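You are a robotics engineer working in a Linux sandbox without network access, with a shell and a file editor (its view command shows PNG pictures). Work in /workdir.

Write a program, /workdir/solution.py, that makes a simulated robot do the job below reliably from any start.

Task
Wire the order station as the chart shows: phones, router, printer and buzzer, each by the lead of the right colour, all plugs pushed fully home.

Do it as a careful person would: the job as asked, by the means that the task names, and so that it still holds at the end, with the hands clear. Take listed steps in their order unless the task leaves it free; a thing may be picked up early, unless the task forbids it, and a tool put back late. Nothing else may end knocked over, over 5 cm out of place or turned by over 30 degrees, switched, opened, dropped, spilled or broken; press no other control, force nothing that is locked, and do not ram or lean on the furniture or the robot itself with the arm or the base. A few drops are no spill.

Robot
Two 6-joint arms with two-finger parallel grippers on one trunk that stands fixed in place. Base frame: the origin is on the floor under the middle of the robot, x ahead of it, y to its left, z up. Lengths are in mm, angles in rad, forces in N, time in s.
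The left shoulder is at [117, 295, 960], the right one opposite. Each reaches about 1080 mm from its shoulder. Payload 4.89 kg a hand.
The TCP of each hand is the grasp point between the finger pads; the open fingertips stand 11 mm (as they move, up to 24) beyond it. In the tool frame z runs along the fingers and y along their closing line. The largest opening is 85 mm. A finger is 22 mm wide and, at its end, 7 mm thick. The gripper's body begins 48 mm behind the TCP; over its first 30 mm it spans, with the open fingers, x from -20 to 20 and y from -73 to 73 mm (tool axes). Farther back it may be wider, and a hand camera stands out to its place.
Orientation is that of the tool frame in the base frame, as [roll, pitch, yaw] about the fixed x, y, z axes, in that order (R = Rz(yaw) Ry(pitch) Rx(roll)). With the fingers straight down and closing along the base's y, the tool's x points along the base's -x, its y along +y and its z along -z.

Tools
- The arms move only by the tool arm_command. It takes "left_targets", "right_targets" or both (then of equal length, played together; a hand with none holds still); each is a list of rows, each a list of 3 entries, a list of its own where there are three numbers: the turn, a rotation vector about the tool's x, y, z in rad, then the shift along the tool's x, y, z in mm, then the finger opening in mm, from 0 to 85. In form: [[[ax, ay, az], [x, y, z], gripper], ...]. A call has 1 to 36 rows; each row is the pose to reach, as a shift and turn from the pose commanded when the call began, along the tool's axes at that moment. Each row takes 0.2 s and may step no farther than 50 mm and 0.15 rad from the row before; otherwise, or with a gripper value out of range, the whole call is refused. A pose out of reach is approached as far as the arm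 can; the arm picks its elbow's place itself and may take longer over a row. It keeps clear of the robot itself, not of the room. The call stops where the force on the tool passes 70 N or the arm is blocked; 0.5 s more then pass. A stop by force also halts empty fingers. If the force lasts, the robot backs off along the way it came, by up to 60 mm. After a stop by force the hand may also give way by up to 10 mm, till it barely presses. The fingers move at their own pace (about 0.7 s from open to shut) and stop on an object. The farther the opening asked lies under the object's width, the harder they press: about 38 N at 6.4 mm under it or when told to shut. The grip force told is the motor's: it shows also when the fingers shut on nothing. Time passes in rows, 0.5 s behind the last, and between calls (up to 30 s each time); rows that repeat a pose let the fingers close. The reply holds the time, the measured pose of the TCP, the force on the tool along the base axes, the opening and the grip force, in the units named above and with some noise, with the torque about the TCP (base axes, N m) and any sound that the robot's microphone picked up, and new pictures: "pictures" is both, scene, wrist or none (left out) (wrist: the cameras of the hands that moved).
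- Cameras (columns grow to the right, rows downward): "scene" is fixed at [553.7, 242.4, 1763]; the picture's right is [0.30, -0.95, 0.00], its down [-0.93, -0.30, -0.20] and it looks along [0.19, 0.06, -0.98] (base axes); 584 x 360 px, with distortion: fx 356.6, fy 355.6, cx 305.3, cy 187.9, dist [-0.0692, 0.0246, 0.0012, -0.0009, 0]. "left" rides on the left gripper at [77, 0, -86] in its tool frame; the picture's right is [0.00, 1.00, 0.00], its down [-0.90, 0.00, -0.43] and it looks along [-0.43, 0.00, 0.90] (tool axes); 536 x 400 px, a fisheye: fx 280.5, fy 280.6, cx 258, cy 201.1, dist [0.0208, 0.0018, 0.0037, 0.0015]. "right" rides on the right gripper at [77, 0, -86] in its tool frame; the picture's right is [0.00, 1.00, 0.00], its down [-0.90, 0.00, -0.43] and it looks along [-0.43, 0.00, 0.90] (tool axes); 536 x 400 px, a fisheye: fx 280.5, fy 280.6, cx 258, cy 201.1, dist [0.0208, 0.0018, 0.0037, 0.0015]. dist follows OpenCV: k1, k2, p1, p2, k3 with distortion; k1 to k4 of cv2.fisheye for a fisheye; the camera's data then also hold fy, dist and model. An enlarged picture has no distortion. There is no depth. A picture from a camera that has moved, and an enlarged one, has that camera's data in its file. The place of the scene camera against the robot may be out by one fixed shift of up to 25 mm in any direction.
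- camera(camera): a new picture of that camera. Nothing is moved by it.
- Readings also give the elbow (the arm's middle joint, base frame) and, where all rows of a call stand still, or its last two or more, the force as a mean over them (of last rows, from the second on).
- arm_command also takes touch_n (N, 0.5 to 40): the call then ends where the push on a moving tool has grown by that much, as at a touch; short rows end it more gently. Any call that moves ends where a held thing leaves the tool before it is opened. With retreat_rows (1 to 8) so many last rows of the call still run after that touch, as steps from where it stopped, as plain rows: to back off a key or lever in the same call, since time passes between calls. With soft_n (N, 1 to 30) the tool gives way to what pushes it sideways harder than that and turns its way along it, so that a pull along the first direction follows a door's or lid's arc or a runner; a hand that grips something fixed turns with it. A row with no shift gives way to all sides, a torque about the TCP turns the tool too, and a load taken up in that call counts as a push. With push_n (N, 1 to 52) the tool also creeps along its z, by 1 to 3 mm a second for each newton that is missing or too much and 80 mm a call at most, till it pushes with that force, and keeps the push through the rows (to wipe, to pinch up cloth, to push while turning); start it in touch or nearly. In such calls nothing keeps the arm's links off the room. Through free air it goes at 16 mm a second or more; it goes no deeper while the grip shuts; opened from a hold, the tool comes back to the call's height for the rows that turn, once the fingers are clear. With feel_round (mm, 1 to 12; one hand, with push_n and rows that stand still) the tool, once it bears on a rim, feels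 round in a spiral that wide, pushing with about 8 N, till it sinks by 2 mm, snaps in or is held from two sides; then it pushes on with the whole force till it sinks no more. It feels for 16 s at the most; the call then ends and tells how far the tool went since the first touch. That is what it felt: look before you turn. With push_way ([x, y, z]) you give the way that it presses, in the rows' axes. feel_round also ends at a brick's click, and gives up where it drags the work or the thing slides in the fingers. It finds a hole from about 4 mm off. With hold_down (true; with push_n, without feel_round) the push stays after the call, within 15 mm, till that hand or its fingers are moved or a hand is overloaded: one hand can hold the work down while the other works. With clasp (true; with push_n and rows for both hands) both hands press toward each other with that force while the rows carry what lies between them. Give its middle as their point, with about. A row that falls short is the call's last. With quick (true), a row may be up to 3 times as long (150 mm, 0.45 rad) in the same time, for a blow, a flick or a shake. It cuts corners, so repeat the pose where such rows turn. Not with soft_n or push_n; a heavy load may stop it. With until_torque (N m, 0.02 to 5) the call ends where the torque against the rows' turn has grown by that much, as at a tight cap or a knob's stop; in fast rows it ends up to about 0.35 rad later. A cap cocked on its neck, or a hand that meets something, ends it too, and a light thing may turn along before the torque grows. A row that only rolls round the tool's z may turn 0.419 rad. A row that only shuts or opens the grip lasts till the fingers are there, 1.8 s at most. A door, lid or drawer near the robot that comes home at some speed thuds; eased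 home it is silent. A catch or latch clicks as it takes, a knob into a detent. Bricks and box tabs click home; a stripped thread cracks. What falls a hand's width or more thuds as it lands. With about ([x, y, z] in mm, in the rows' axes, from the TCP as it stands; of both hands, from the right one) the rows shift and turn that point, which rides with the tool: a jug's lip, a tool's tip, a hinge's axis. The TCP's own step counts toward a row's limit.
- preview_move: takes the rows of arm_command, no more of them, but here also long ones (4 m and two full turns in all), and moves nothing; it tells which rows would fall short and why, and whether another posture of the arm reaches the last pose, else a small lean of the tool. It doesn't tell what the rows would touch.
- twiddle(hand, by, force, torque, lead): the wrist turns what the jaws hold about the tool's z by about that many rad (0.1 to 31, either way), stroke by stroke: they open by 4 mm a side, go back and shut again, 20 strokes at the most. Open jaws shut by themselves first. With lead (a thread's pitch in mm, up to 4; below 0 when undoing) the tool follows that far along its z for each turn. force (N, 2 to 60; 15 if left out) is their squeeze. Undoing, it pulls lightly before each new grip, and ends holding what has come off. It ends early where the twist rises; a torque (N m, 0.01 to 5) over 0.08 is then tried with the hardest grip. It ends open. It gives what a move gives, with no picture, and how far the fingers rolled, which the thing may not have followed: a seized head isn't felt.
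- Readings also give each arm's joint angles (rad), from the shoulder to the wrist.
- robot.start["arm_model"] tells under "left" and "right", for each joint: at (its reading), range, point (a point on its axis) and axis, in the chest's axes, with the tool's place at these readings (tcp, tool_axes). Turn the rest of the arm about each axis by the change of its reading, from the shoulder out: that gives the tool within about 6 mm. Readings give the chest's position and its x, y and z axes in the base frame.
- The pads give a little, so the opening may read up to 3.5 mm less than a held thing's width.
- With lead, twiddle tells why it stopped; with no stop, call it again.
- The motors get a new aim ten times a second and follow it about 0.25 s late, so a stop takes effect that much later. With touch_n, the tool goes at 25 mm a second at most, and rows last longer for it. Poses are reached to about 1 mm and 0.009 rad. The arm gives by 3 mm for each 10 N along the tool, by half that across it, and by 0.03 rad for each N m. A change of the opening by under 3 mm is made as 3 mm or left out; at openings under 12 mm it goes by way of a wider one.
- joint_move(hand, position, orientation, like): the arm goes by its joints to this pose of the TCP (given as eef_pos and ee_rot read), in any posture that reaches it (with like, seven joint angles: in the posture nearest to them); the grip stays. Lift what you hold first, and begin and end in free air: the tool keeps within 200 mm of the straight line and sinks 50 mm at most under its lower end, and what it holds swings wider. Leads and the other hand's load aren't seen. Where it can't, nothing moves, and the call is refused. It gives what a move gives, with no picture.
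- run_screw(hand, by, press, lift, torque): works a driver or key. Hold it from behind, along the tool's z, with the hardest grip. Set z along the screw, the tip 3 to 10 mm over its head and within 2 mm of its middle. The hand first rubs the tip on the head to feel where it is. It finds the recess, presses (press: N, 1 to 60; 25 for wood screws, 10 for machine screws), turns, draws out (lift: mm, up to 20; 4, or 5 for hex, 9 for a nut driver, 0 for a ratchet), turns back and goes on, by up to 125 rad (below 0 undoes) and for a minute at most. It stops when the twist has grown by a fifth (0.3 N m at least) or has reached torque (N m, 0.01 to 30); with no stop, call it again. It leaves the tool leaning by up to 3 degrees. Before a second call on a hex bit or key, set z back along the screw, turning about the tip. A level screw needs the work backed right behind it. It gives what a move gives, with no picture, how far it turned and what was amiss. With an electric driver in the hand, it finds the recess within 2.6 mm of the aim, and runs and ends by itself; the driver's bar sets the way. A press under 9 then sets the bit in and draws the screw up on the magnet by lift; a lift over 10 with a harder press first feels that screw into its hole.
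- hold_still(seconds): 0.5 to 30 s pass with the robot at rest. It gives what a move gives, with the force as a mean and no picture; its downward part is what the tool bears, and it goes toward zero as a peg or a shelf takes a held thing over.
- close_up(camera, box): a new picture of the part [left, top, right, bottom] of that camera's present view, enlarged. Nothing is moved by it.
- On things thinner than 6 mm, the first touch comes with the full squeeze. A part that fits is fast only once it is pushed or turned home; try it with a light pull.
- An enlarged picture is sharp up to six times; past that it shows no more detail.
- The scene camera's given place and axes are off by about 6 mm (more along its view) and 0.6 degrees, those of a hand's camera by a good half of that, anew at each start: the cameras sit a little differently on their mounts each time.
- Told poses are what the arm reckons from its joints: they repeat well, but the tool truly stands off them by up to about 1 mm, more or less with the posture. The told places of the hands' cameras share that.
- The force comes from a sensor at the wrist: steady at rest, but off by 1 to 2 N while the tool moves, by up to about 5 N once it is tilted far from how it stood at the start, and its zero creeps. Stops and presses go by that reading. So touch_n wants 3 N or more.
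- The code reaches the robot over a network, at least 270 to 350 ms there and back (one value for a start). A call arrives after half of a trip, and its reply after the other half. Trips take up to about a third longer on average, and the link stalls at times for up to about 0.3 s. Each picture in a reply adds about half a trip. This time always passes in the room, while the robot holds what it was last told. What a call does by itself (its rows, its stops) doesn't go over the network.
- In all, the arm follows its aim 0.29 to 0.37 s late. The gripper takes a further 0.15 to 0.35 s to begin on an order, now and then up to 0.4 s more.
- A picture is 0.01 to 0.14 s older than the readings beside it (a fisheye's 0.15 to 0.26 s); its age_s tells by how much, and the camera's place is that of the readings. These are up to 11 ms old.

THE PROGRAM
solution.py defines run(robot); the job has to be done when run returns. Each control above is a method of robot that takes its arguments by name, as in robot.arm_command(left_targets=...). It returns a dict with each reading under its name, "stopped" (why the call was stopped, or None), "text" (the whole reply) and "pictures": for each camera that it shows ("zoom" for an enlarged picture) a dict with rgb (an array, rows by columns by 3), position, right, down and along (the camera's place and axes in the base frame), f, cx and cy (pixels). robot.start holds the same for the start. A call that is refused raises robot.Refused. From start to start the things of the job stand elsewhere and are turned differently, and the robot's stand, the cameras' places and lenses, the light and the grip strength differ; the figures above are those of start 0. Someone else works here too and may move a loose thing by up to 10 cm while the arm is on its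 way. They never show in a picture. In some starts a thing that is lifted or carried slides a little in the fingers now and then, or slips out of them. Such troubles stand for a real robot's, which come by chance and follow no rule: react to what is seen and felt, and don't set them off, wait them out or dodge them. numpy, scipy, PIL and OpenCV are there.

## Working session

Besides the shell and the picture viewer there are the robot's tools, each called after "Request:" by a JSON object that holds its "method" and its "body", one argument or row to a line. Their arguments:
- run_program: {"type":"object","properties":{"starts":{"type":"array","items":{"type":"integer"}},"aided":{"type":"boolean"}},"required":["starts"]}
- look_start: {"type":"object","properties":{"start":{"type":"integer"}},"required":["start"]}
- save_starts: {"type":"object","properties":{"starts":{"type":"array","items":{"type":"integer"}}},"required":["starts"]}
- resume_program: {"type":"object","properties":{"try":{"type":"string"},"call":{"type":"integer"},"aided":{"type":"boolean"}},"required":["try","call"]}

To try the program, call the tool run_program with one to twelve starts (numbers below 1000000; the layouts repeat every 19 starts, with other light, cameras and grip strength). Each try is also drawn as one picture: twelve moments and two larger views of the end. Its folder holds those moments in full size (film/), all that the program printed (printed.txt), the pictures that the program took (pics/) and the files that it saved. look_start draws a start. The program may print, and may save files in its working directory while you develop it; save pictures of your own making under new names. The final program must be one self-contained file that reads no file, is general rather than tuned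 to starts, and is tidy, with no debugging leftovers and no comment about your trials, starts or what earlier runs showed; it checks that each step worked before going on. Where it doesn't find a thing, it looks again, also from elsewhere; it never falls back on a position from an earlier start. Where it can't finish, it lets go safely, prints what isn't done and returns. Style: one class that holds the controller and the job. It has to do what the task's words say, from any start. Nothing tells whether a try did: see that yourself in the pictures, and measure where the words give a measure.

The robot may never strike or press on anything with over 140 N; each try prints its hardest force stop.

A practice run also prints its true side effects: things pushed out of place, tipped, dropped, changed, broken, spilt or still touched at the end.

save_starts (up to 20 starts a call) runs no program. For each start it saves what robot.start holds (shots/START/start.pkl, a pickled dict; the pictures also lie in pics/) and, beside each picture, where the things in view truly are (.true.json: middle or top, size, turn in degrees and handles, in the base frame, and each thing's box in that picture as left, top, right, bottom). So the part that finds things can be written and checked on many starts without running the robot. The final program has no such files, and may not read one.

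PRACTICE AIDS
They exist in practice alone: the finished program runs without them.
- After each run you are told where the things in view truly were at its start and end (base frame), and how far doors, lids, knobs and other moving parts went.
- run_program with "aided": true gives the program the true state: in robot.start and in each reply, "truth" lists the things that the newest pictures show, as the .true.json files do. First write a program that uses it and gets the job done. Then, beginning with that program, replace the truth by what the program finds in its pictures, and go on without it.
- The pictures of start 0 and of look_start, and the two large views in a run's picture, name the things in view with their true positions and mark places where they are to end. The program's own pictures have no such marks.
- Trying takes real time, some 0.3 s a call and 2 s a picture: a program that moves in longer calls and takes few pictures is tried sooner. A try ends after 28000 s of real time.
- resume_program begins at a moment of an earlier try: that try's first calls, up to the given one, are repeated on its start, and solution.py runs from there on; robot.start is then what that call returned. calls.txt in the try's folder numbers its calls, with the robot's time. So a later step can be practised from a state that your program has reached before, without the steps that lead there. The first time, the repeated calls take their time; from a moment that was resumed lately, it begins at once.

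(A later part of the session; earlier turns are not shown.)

View /workdir/v/a.png

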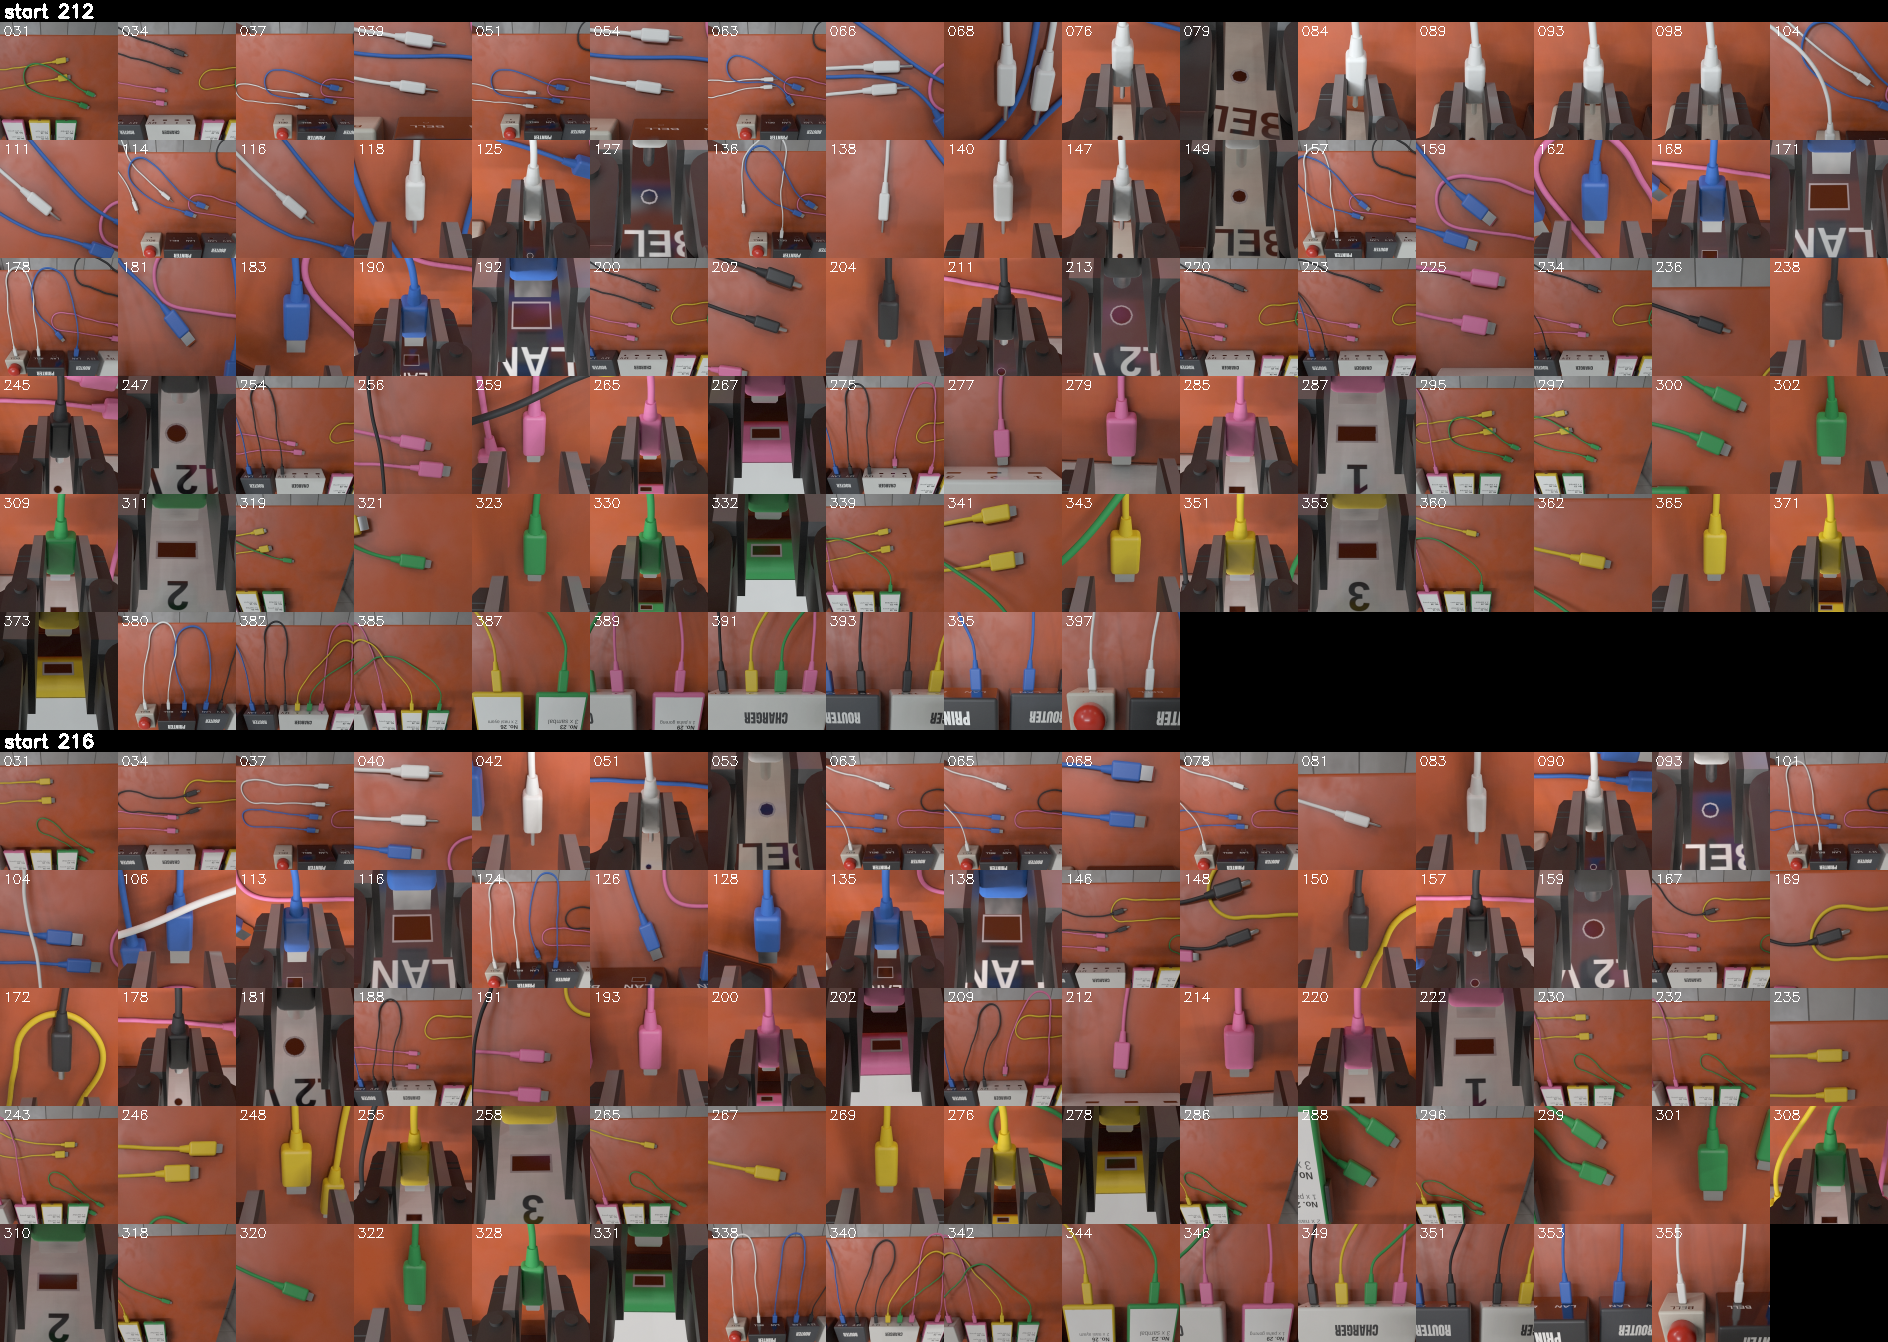

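View /workdir/v/b.png

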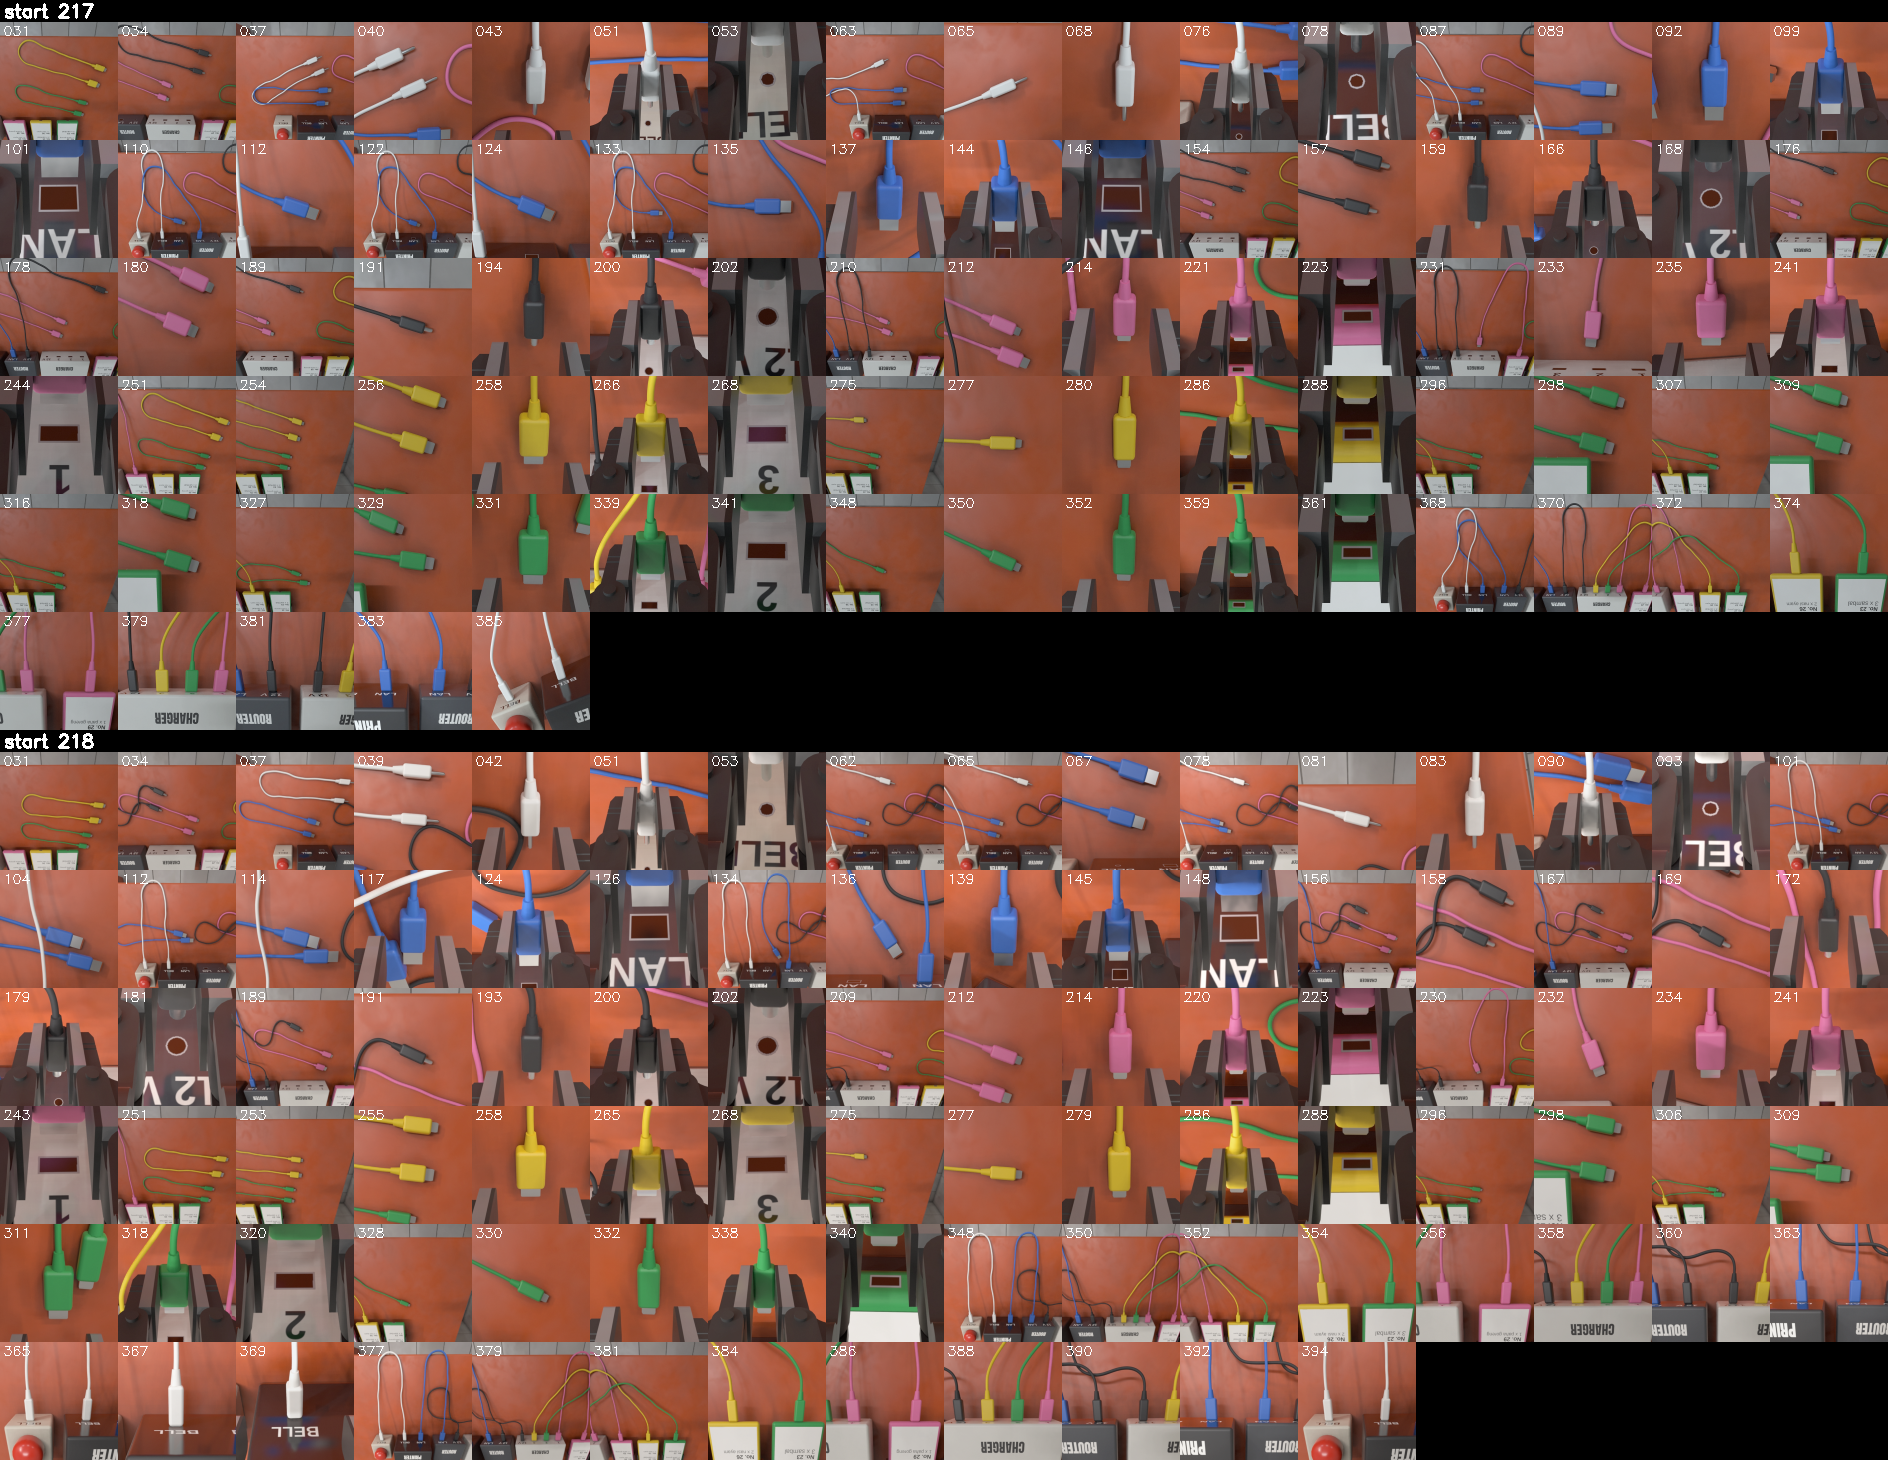

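View /workdir/v/c.png

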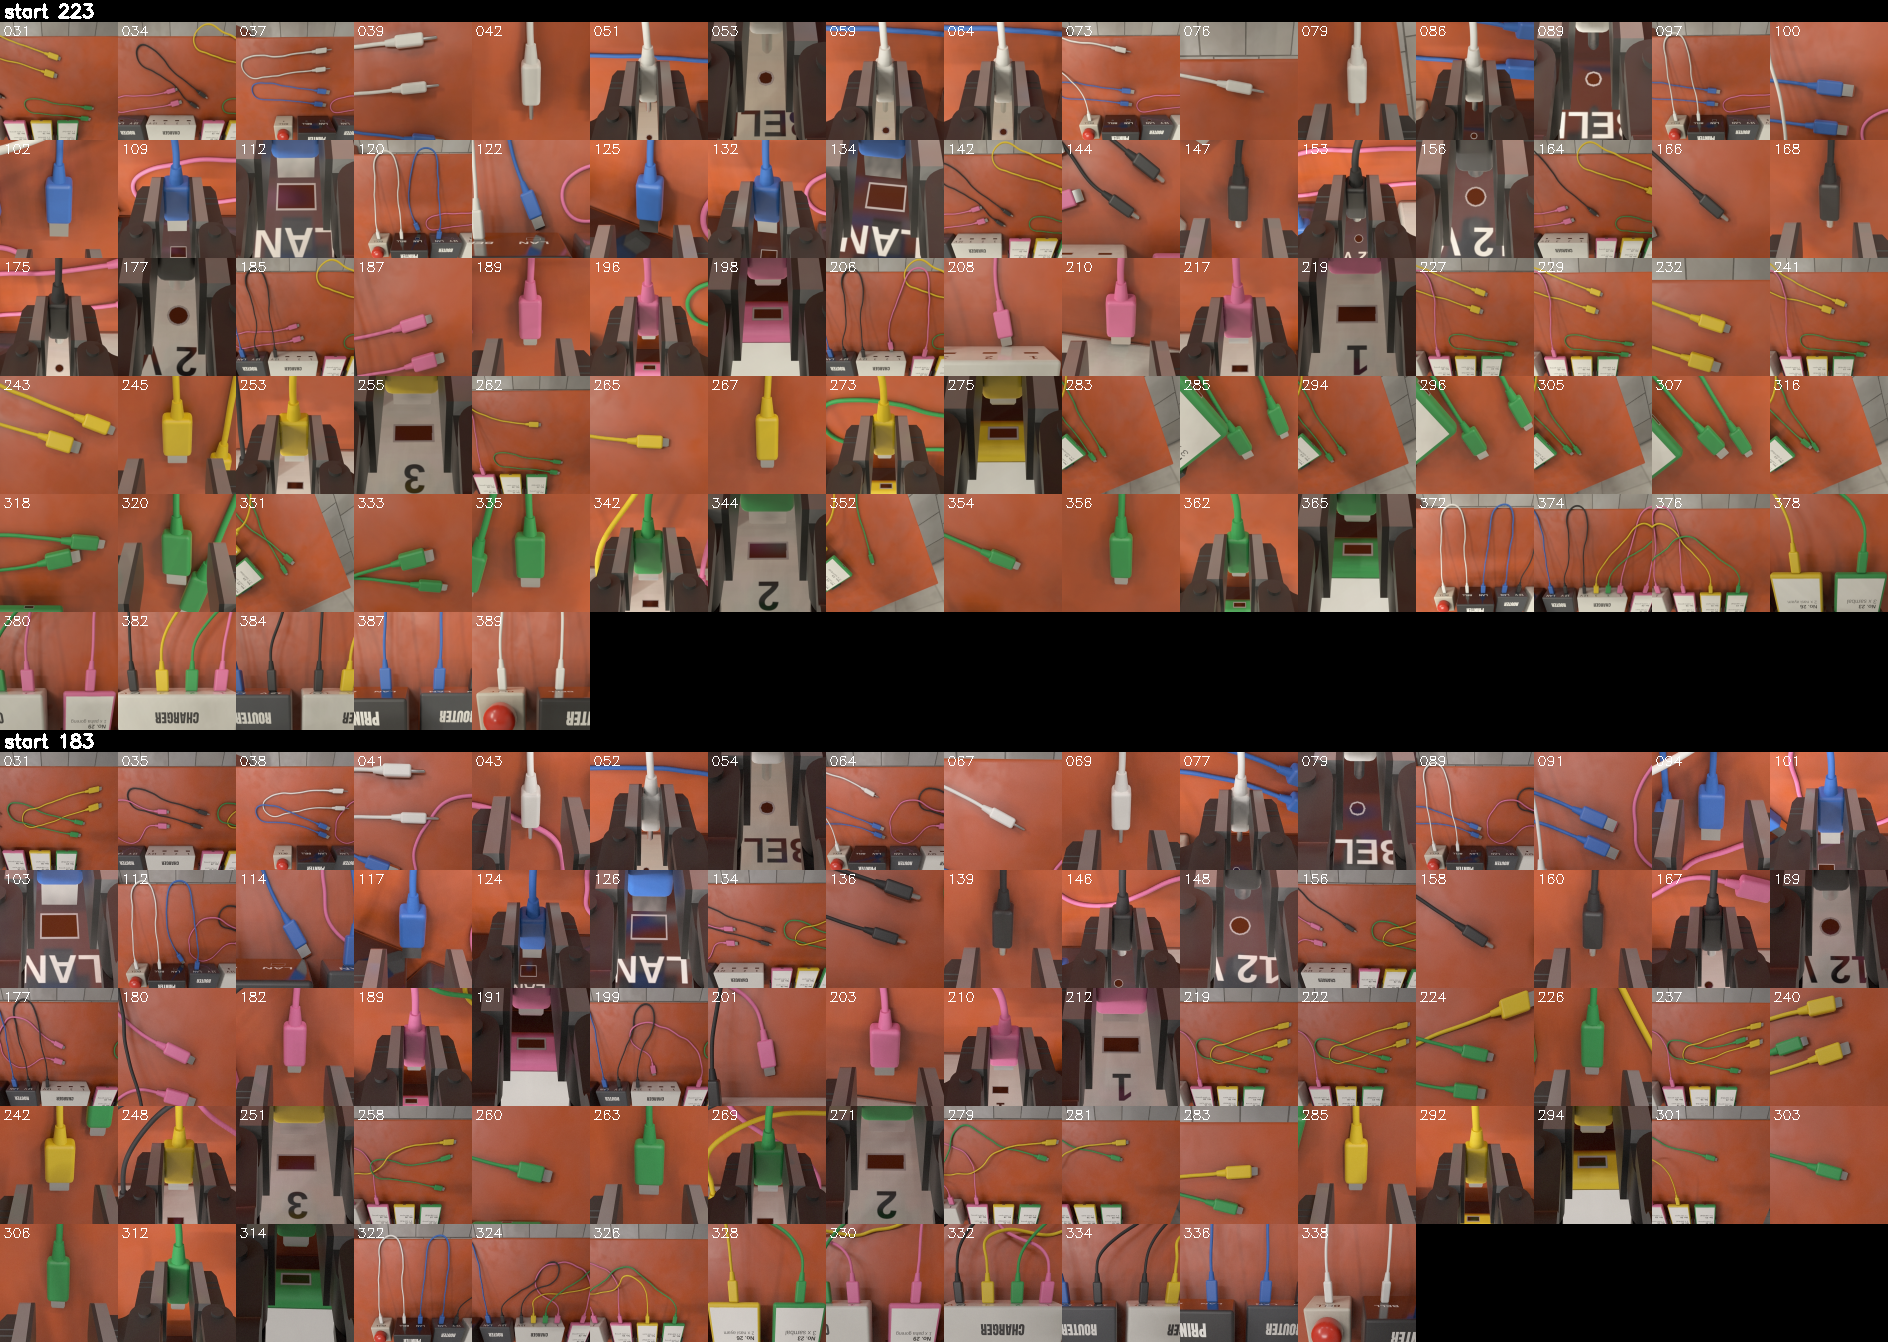

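View /workdir/v/d.png

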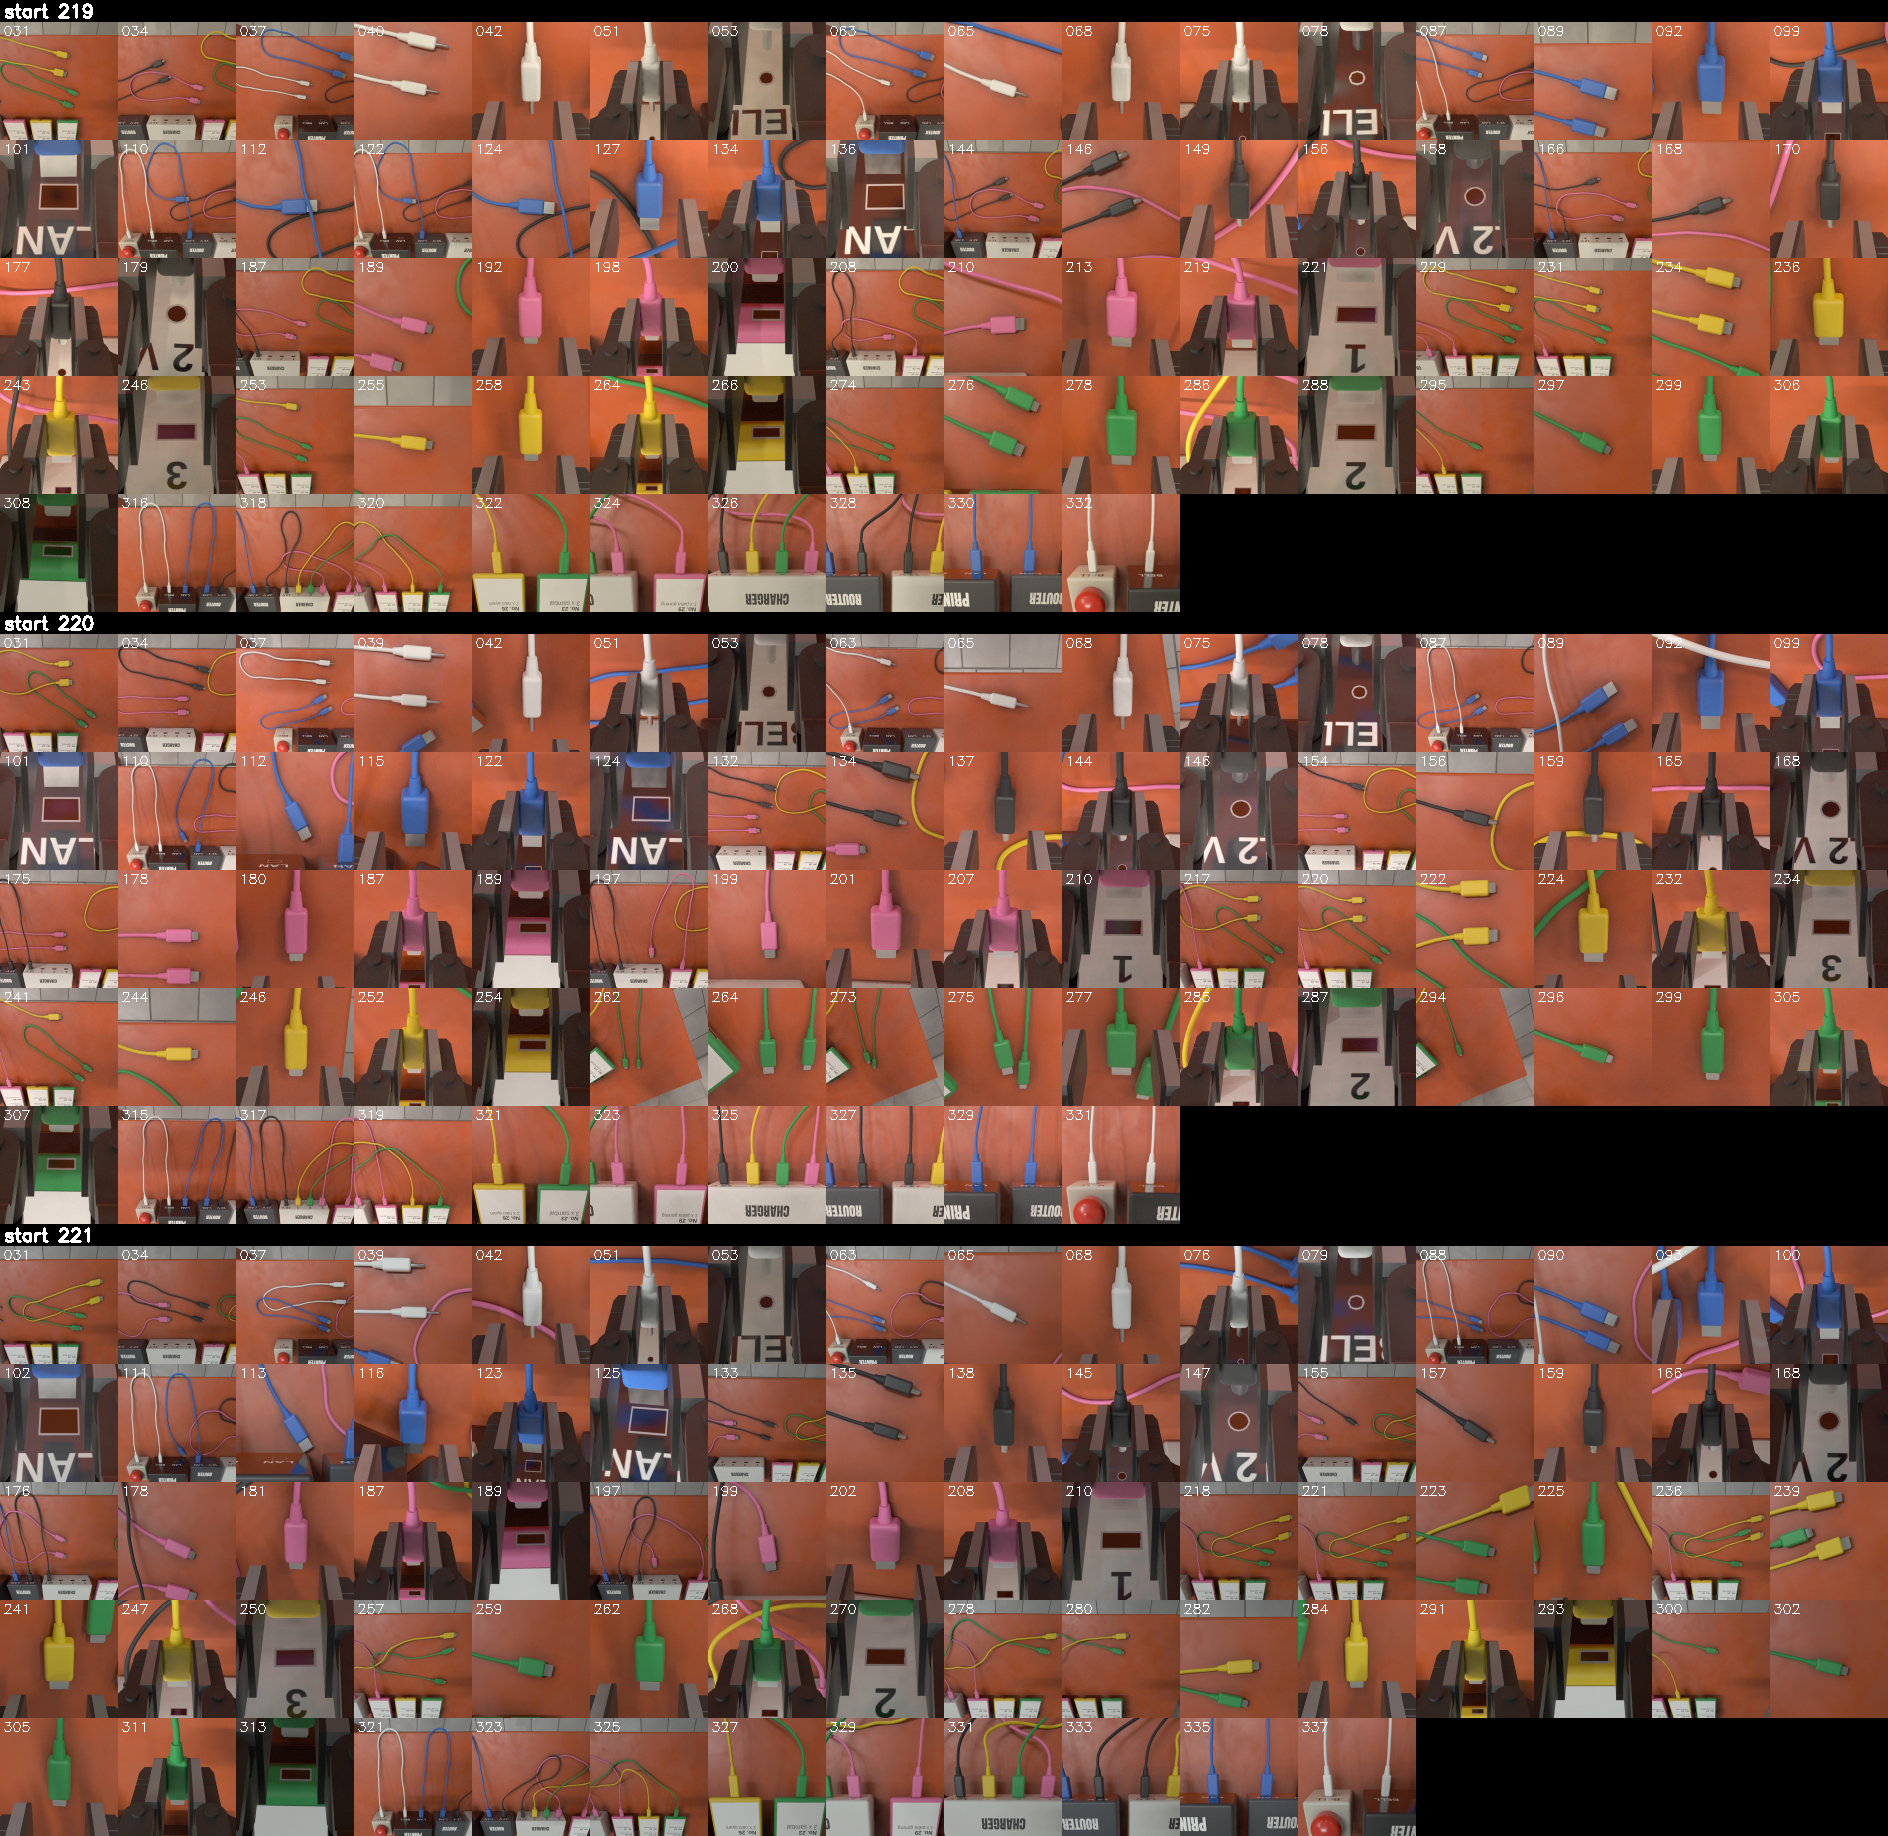

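```bash
cd /workdir && for d in runs/039_start*; do cmp solution.py $d/solution.py || echo DIFF $d; done; python3 -m py_compile solution.py && echo ok; grep -nE "open\(|imwrite|pickle|truth|np\.load|np\.save" solution.py; grep -n "print(" solution.py; cat runs/039_start*/printed.txt | sort | uniq -c
```

```text
ok
1570:                print(f"A step was broken off: {error}")
1575:        print("Not done: no plug is fully home in " + ", ".join(left) if left else "All twelve plugs are home.")
     12 All twelve plugs are home.
```

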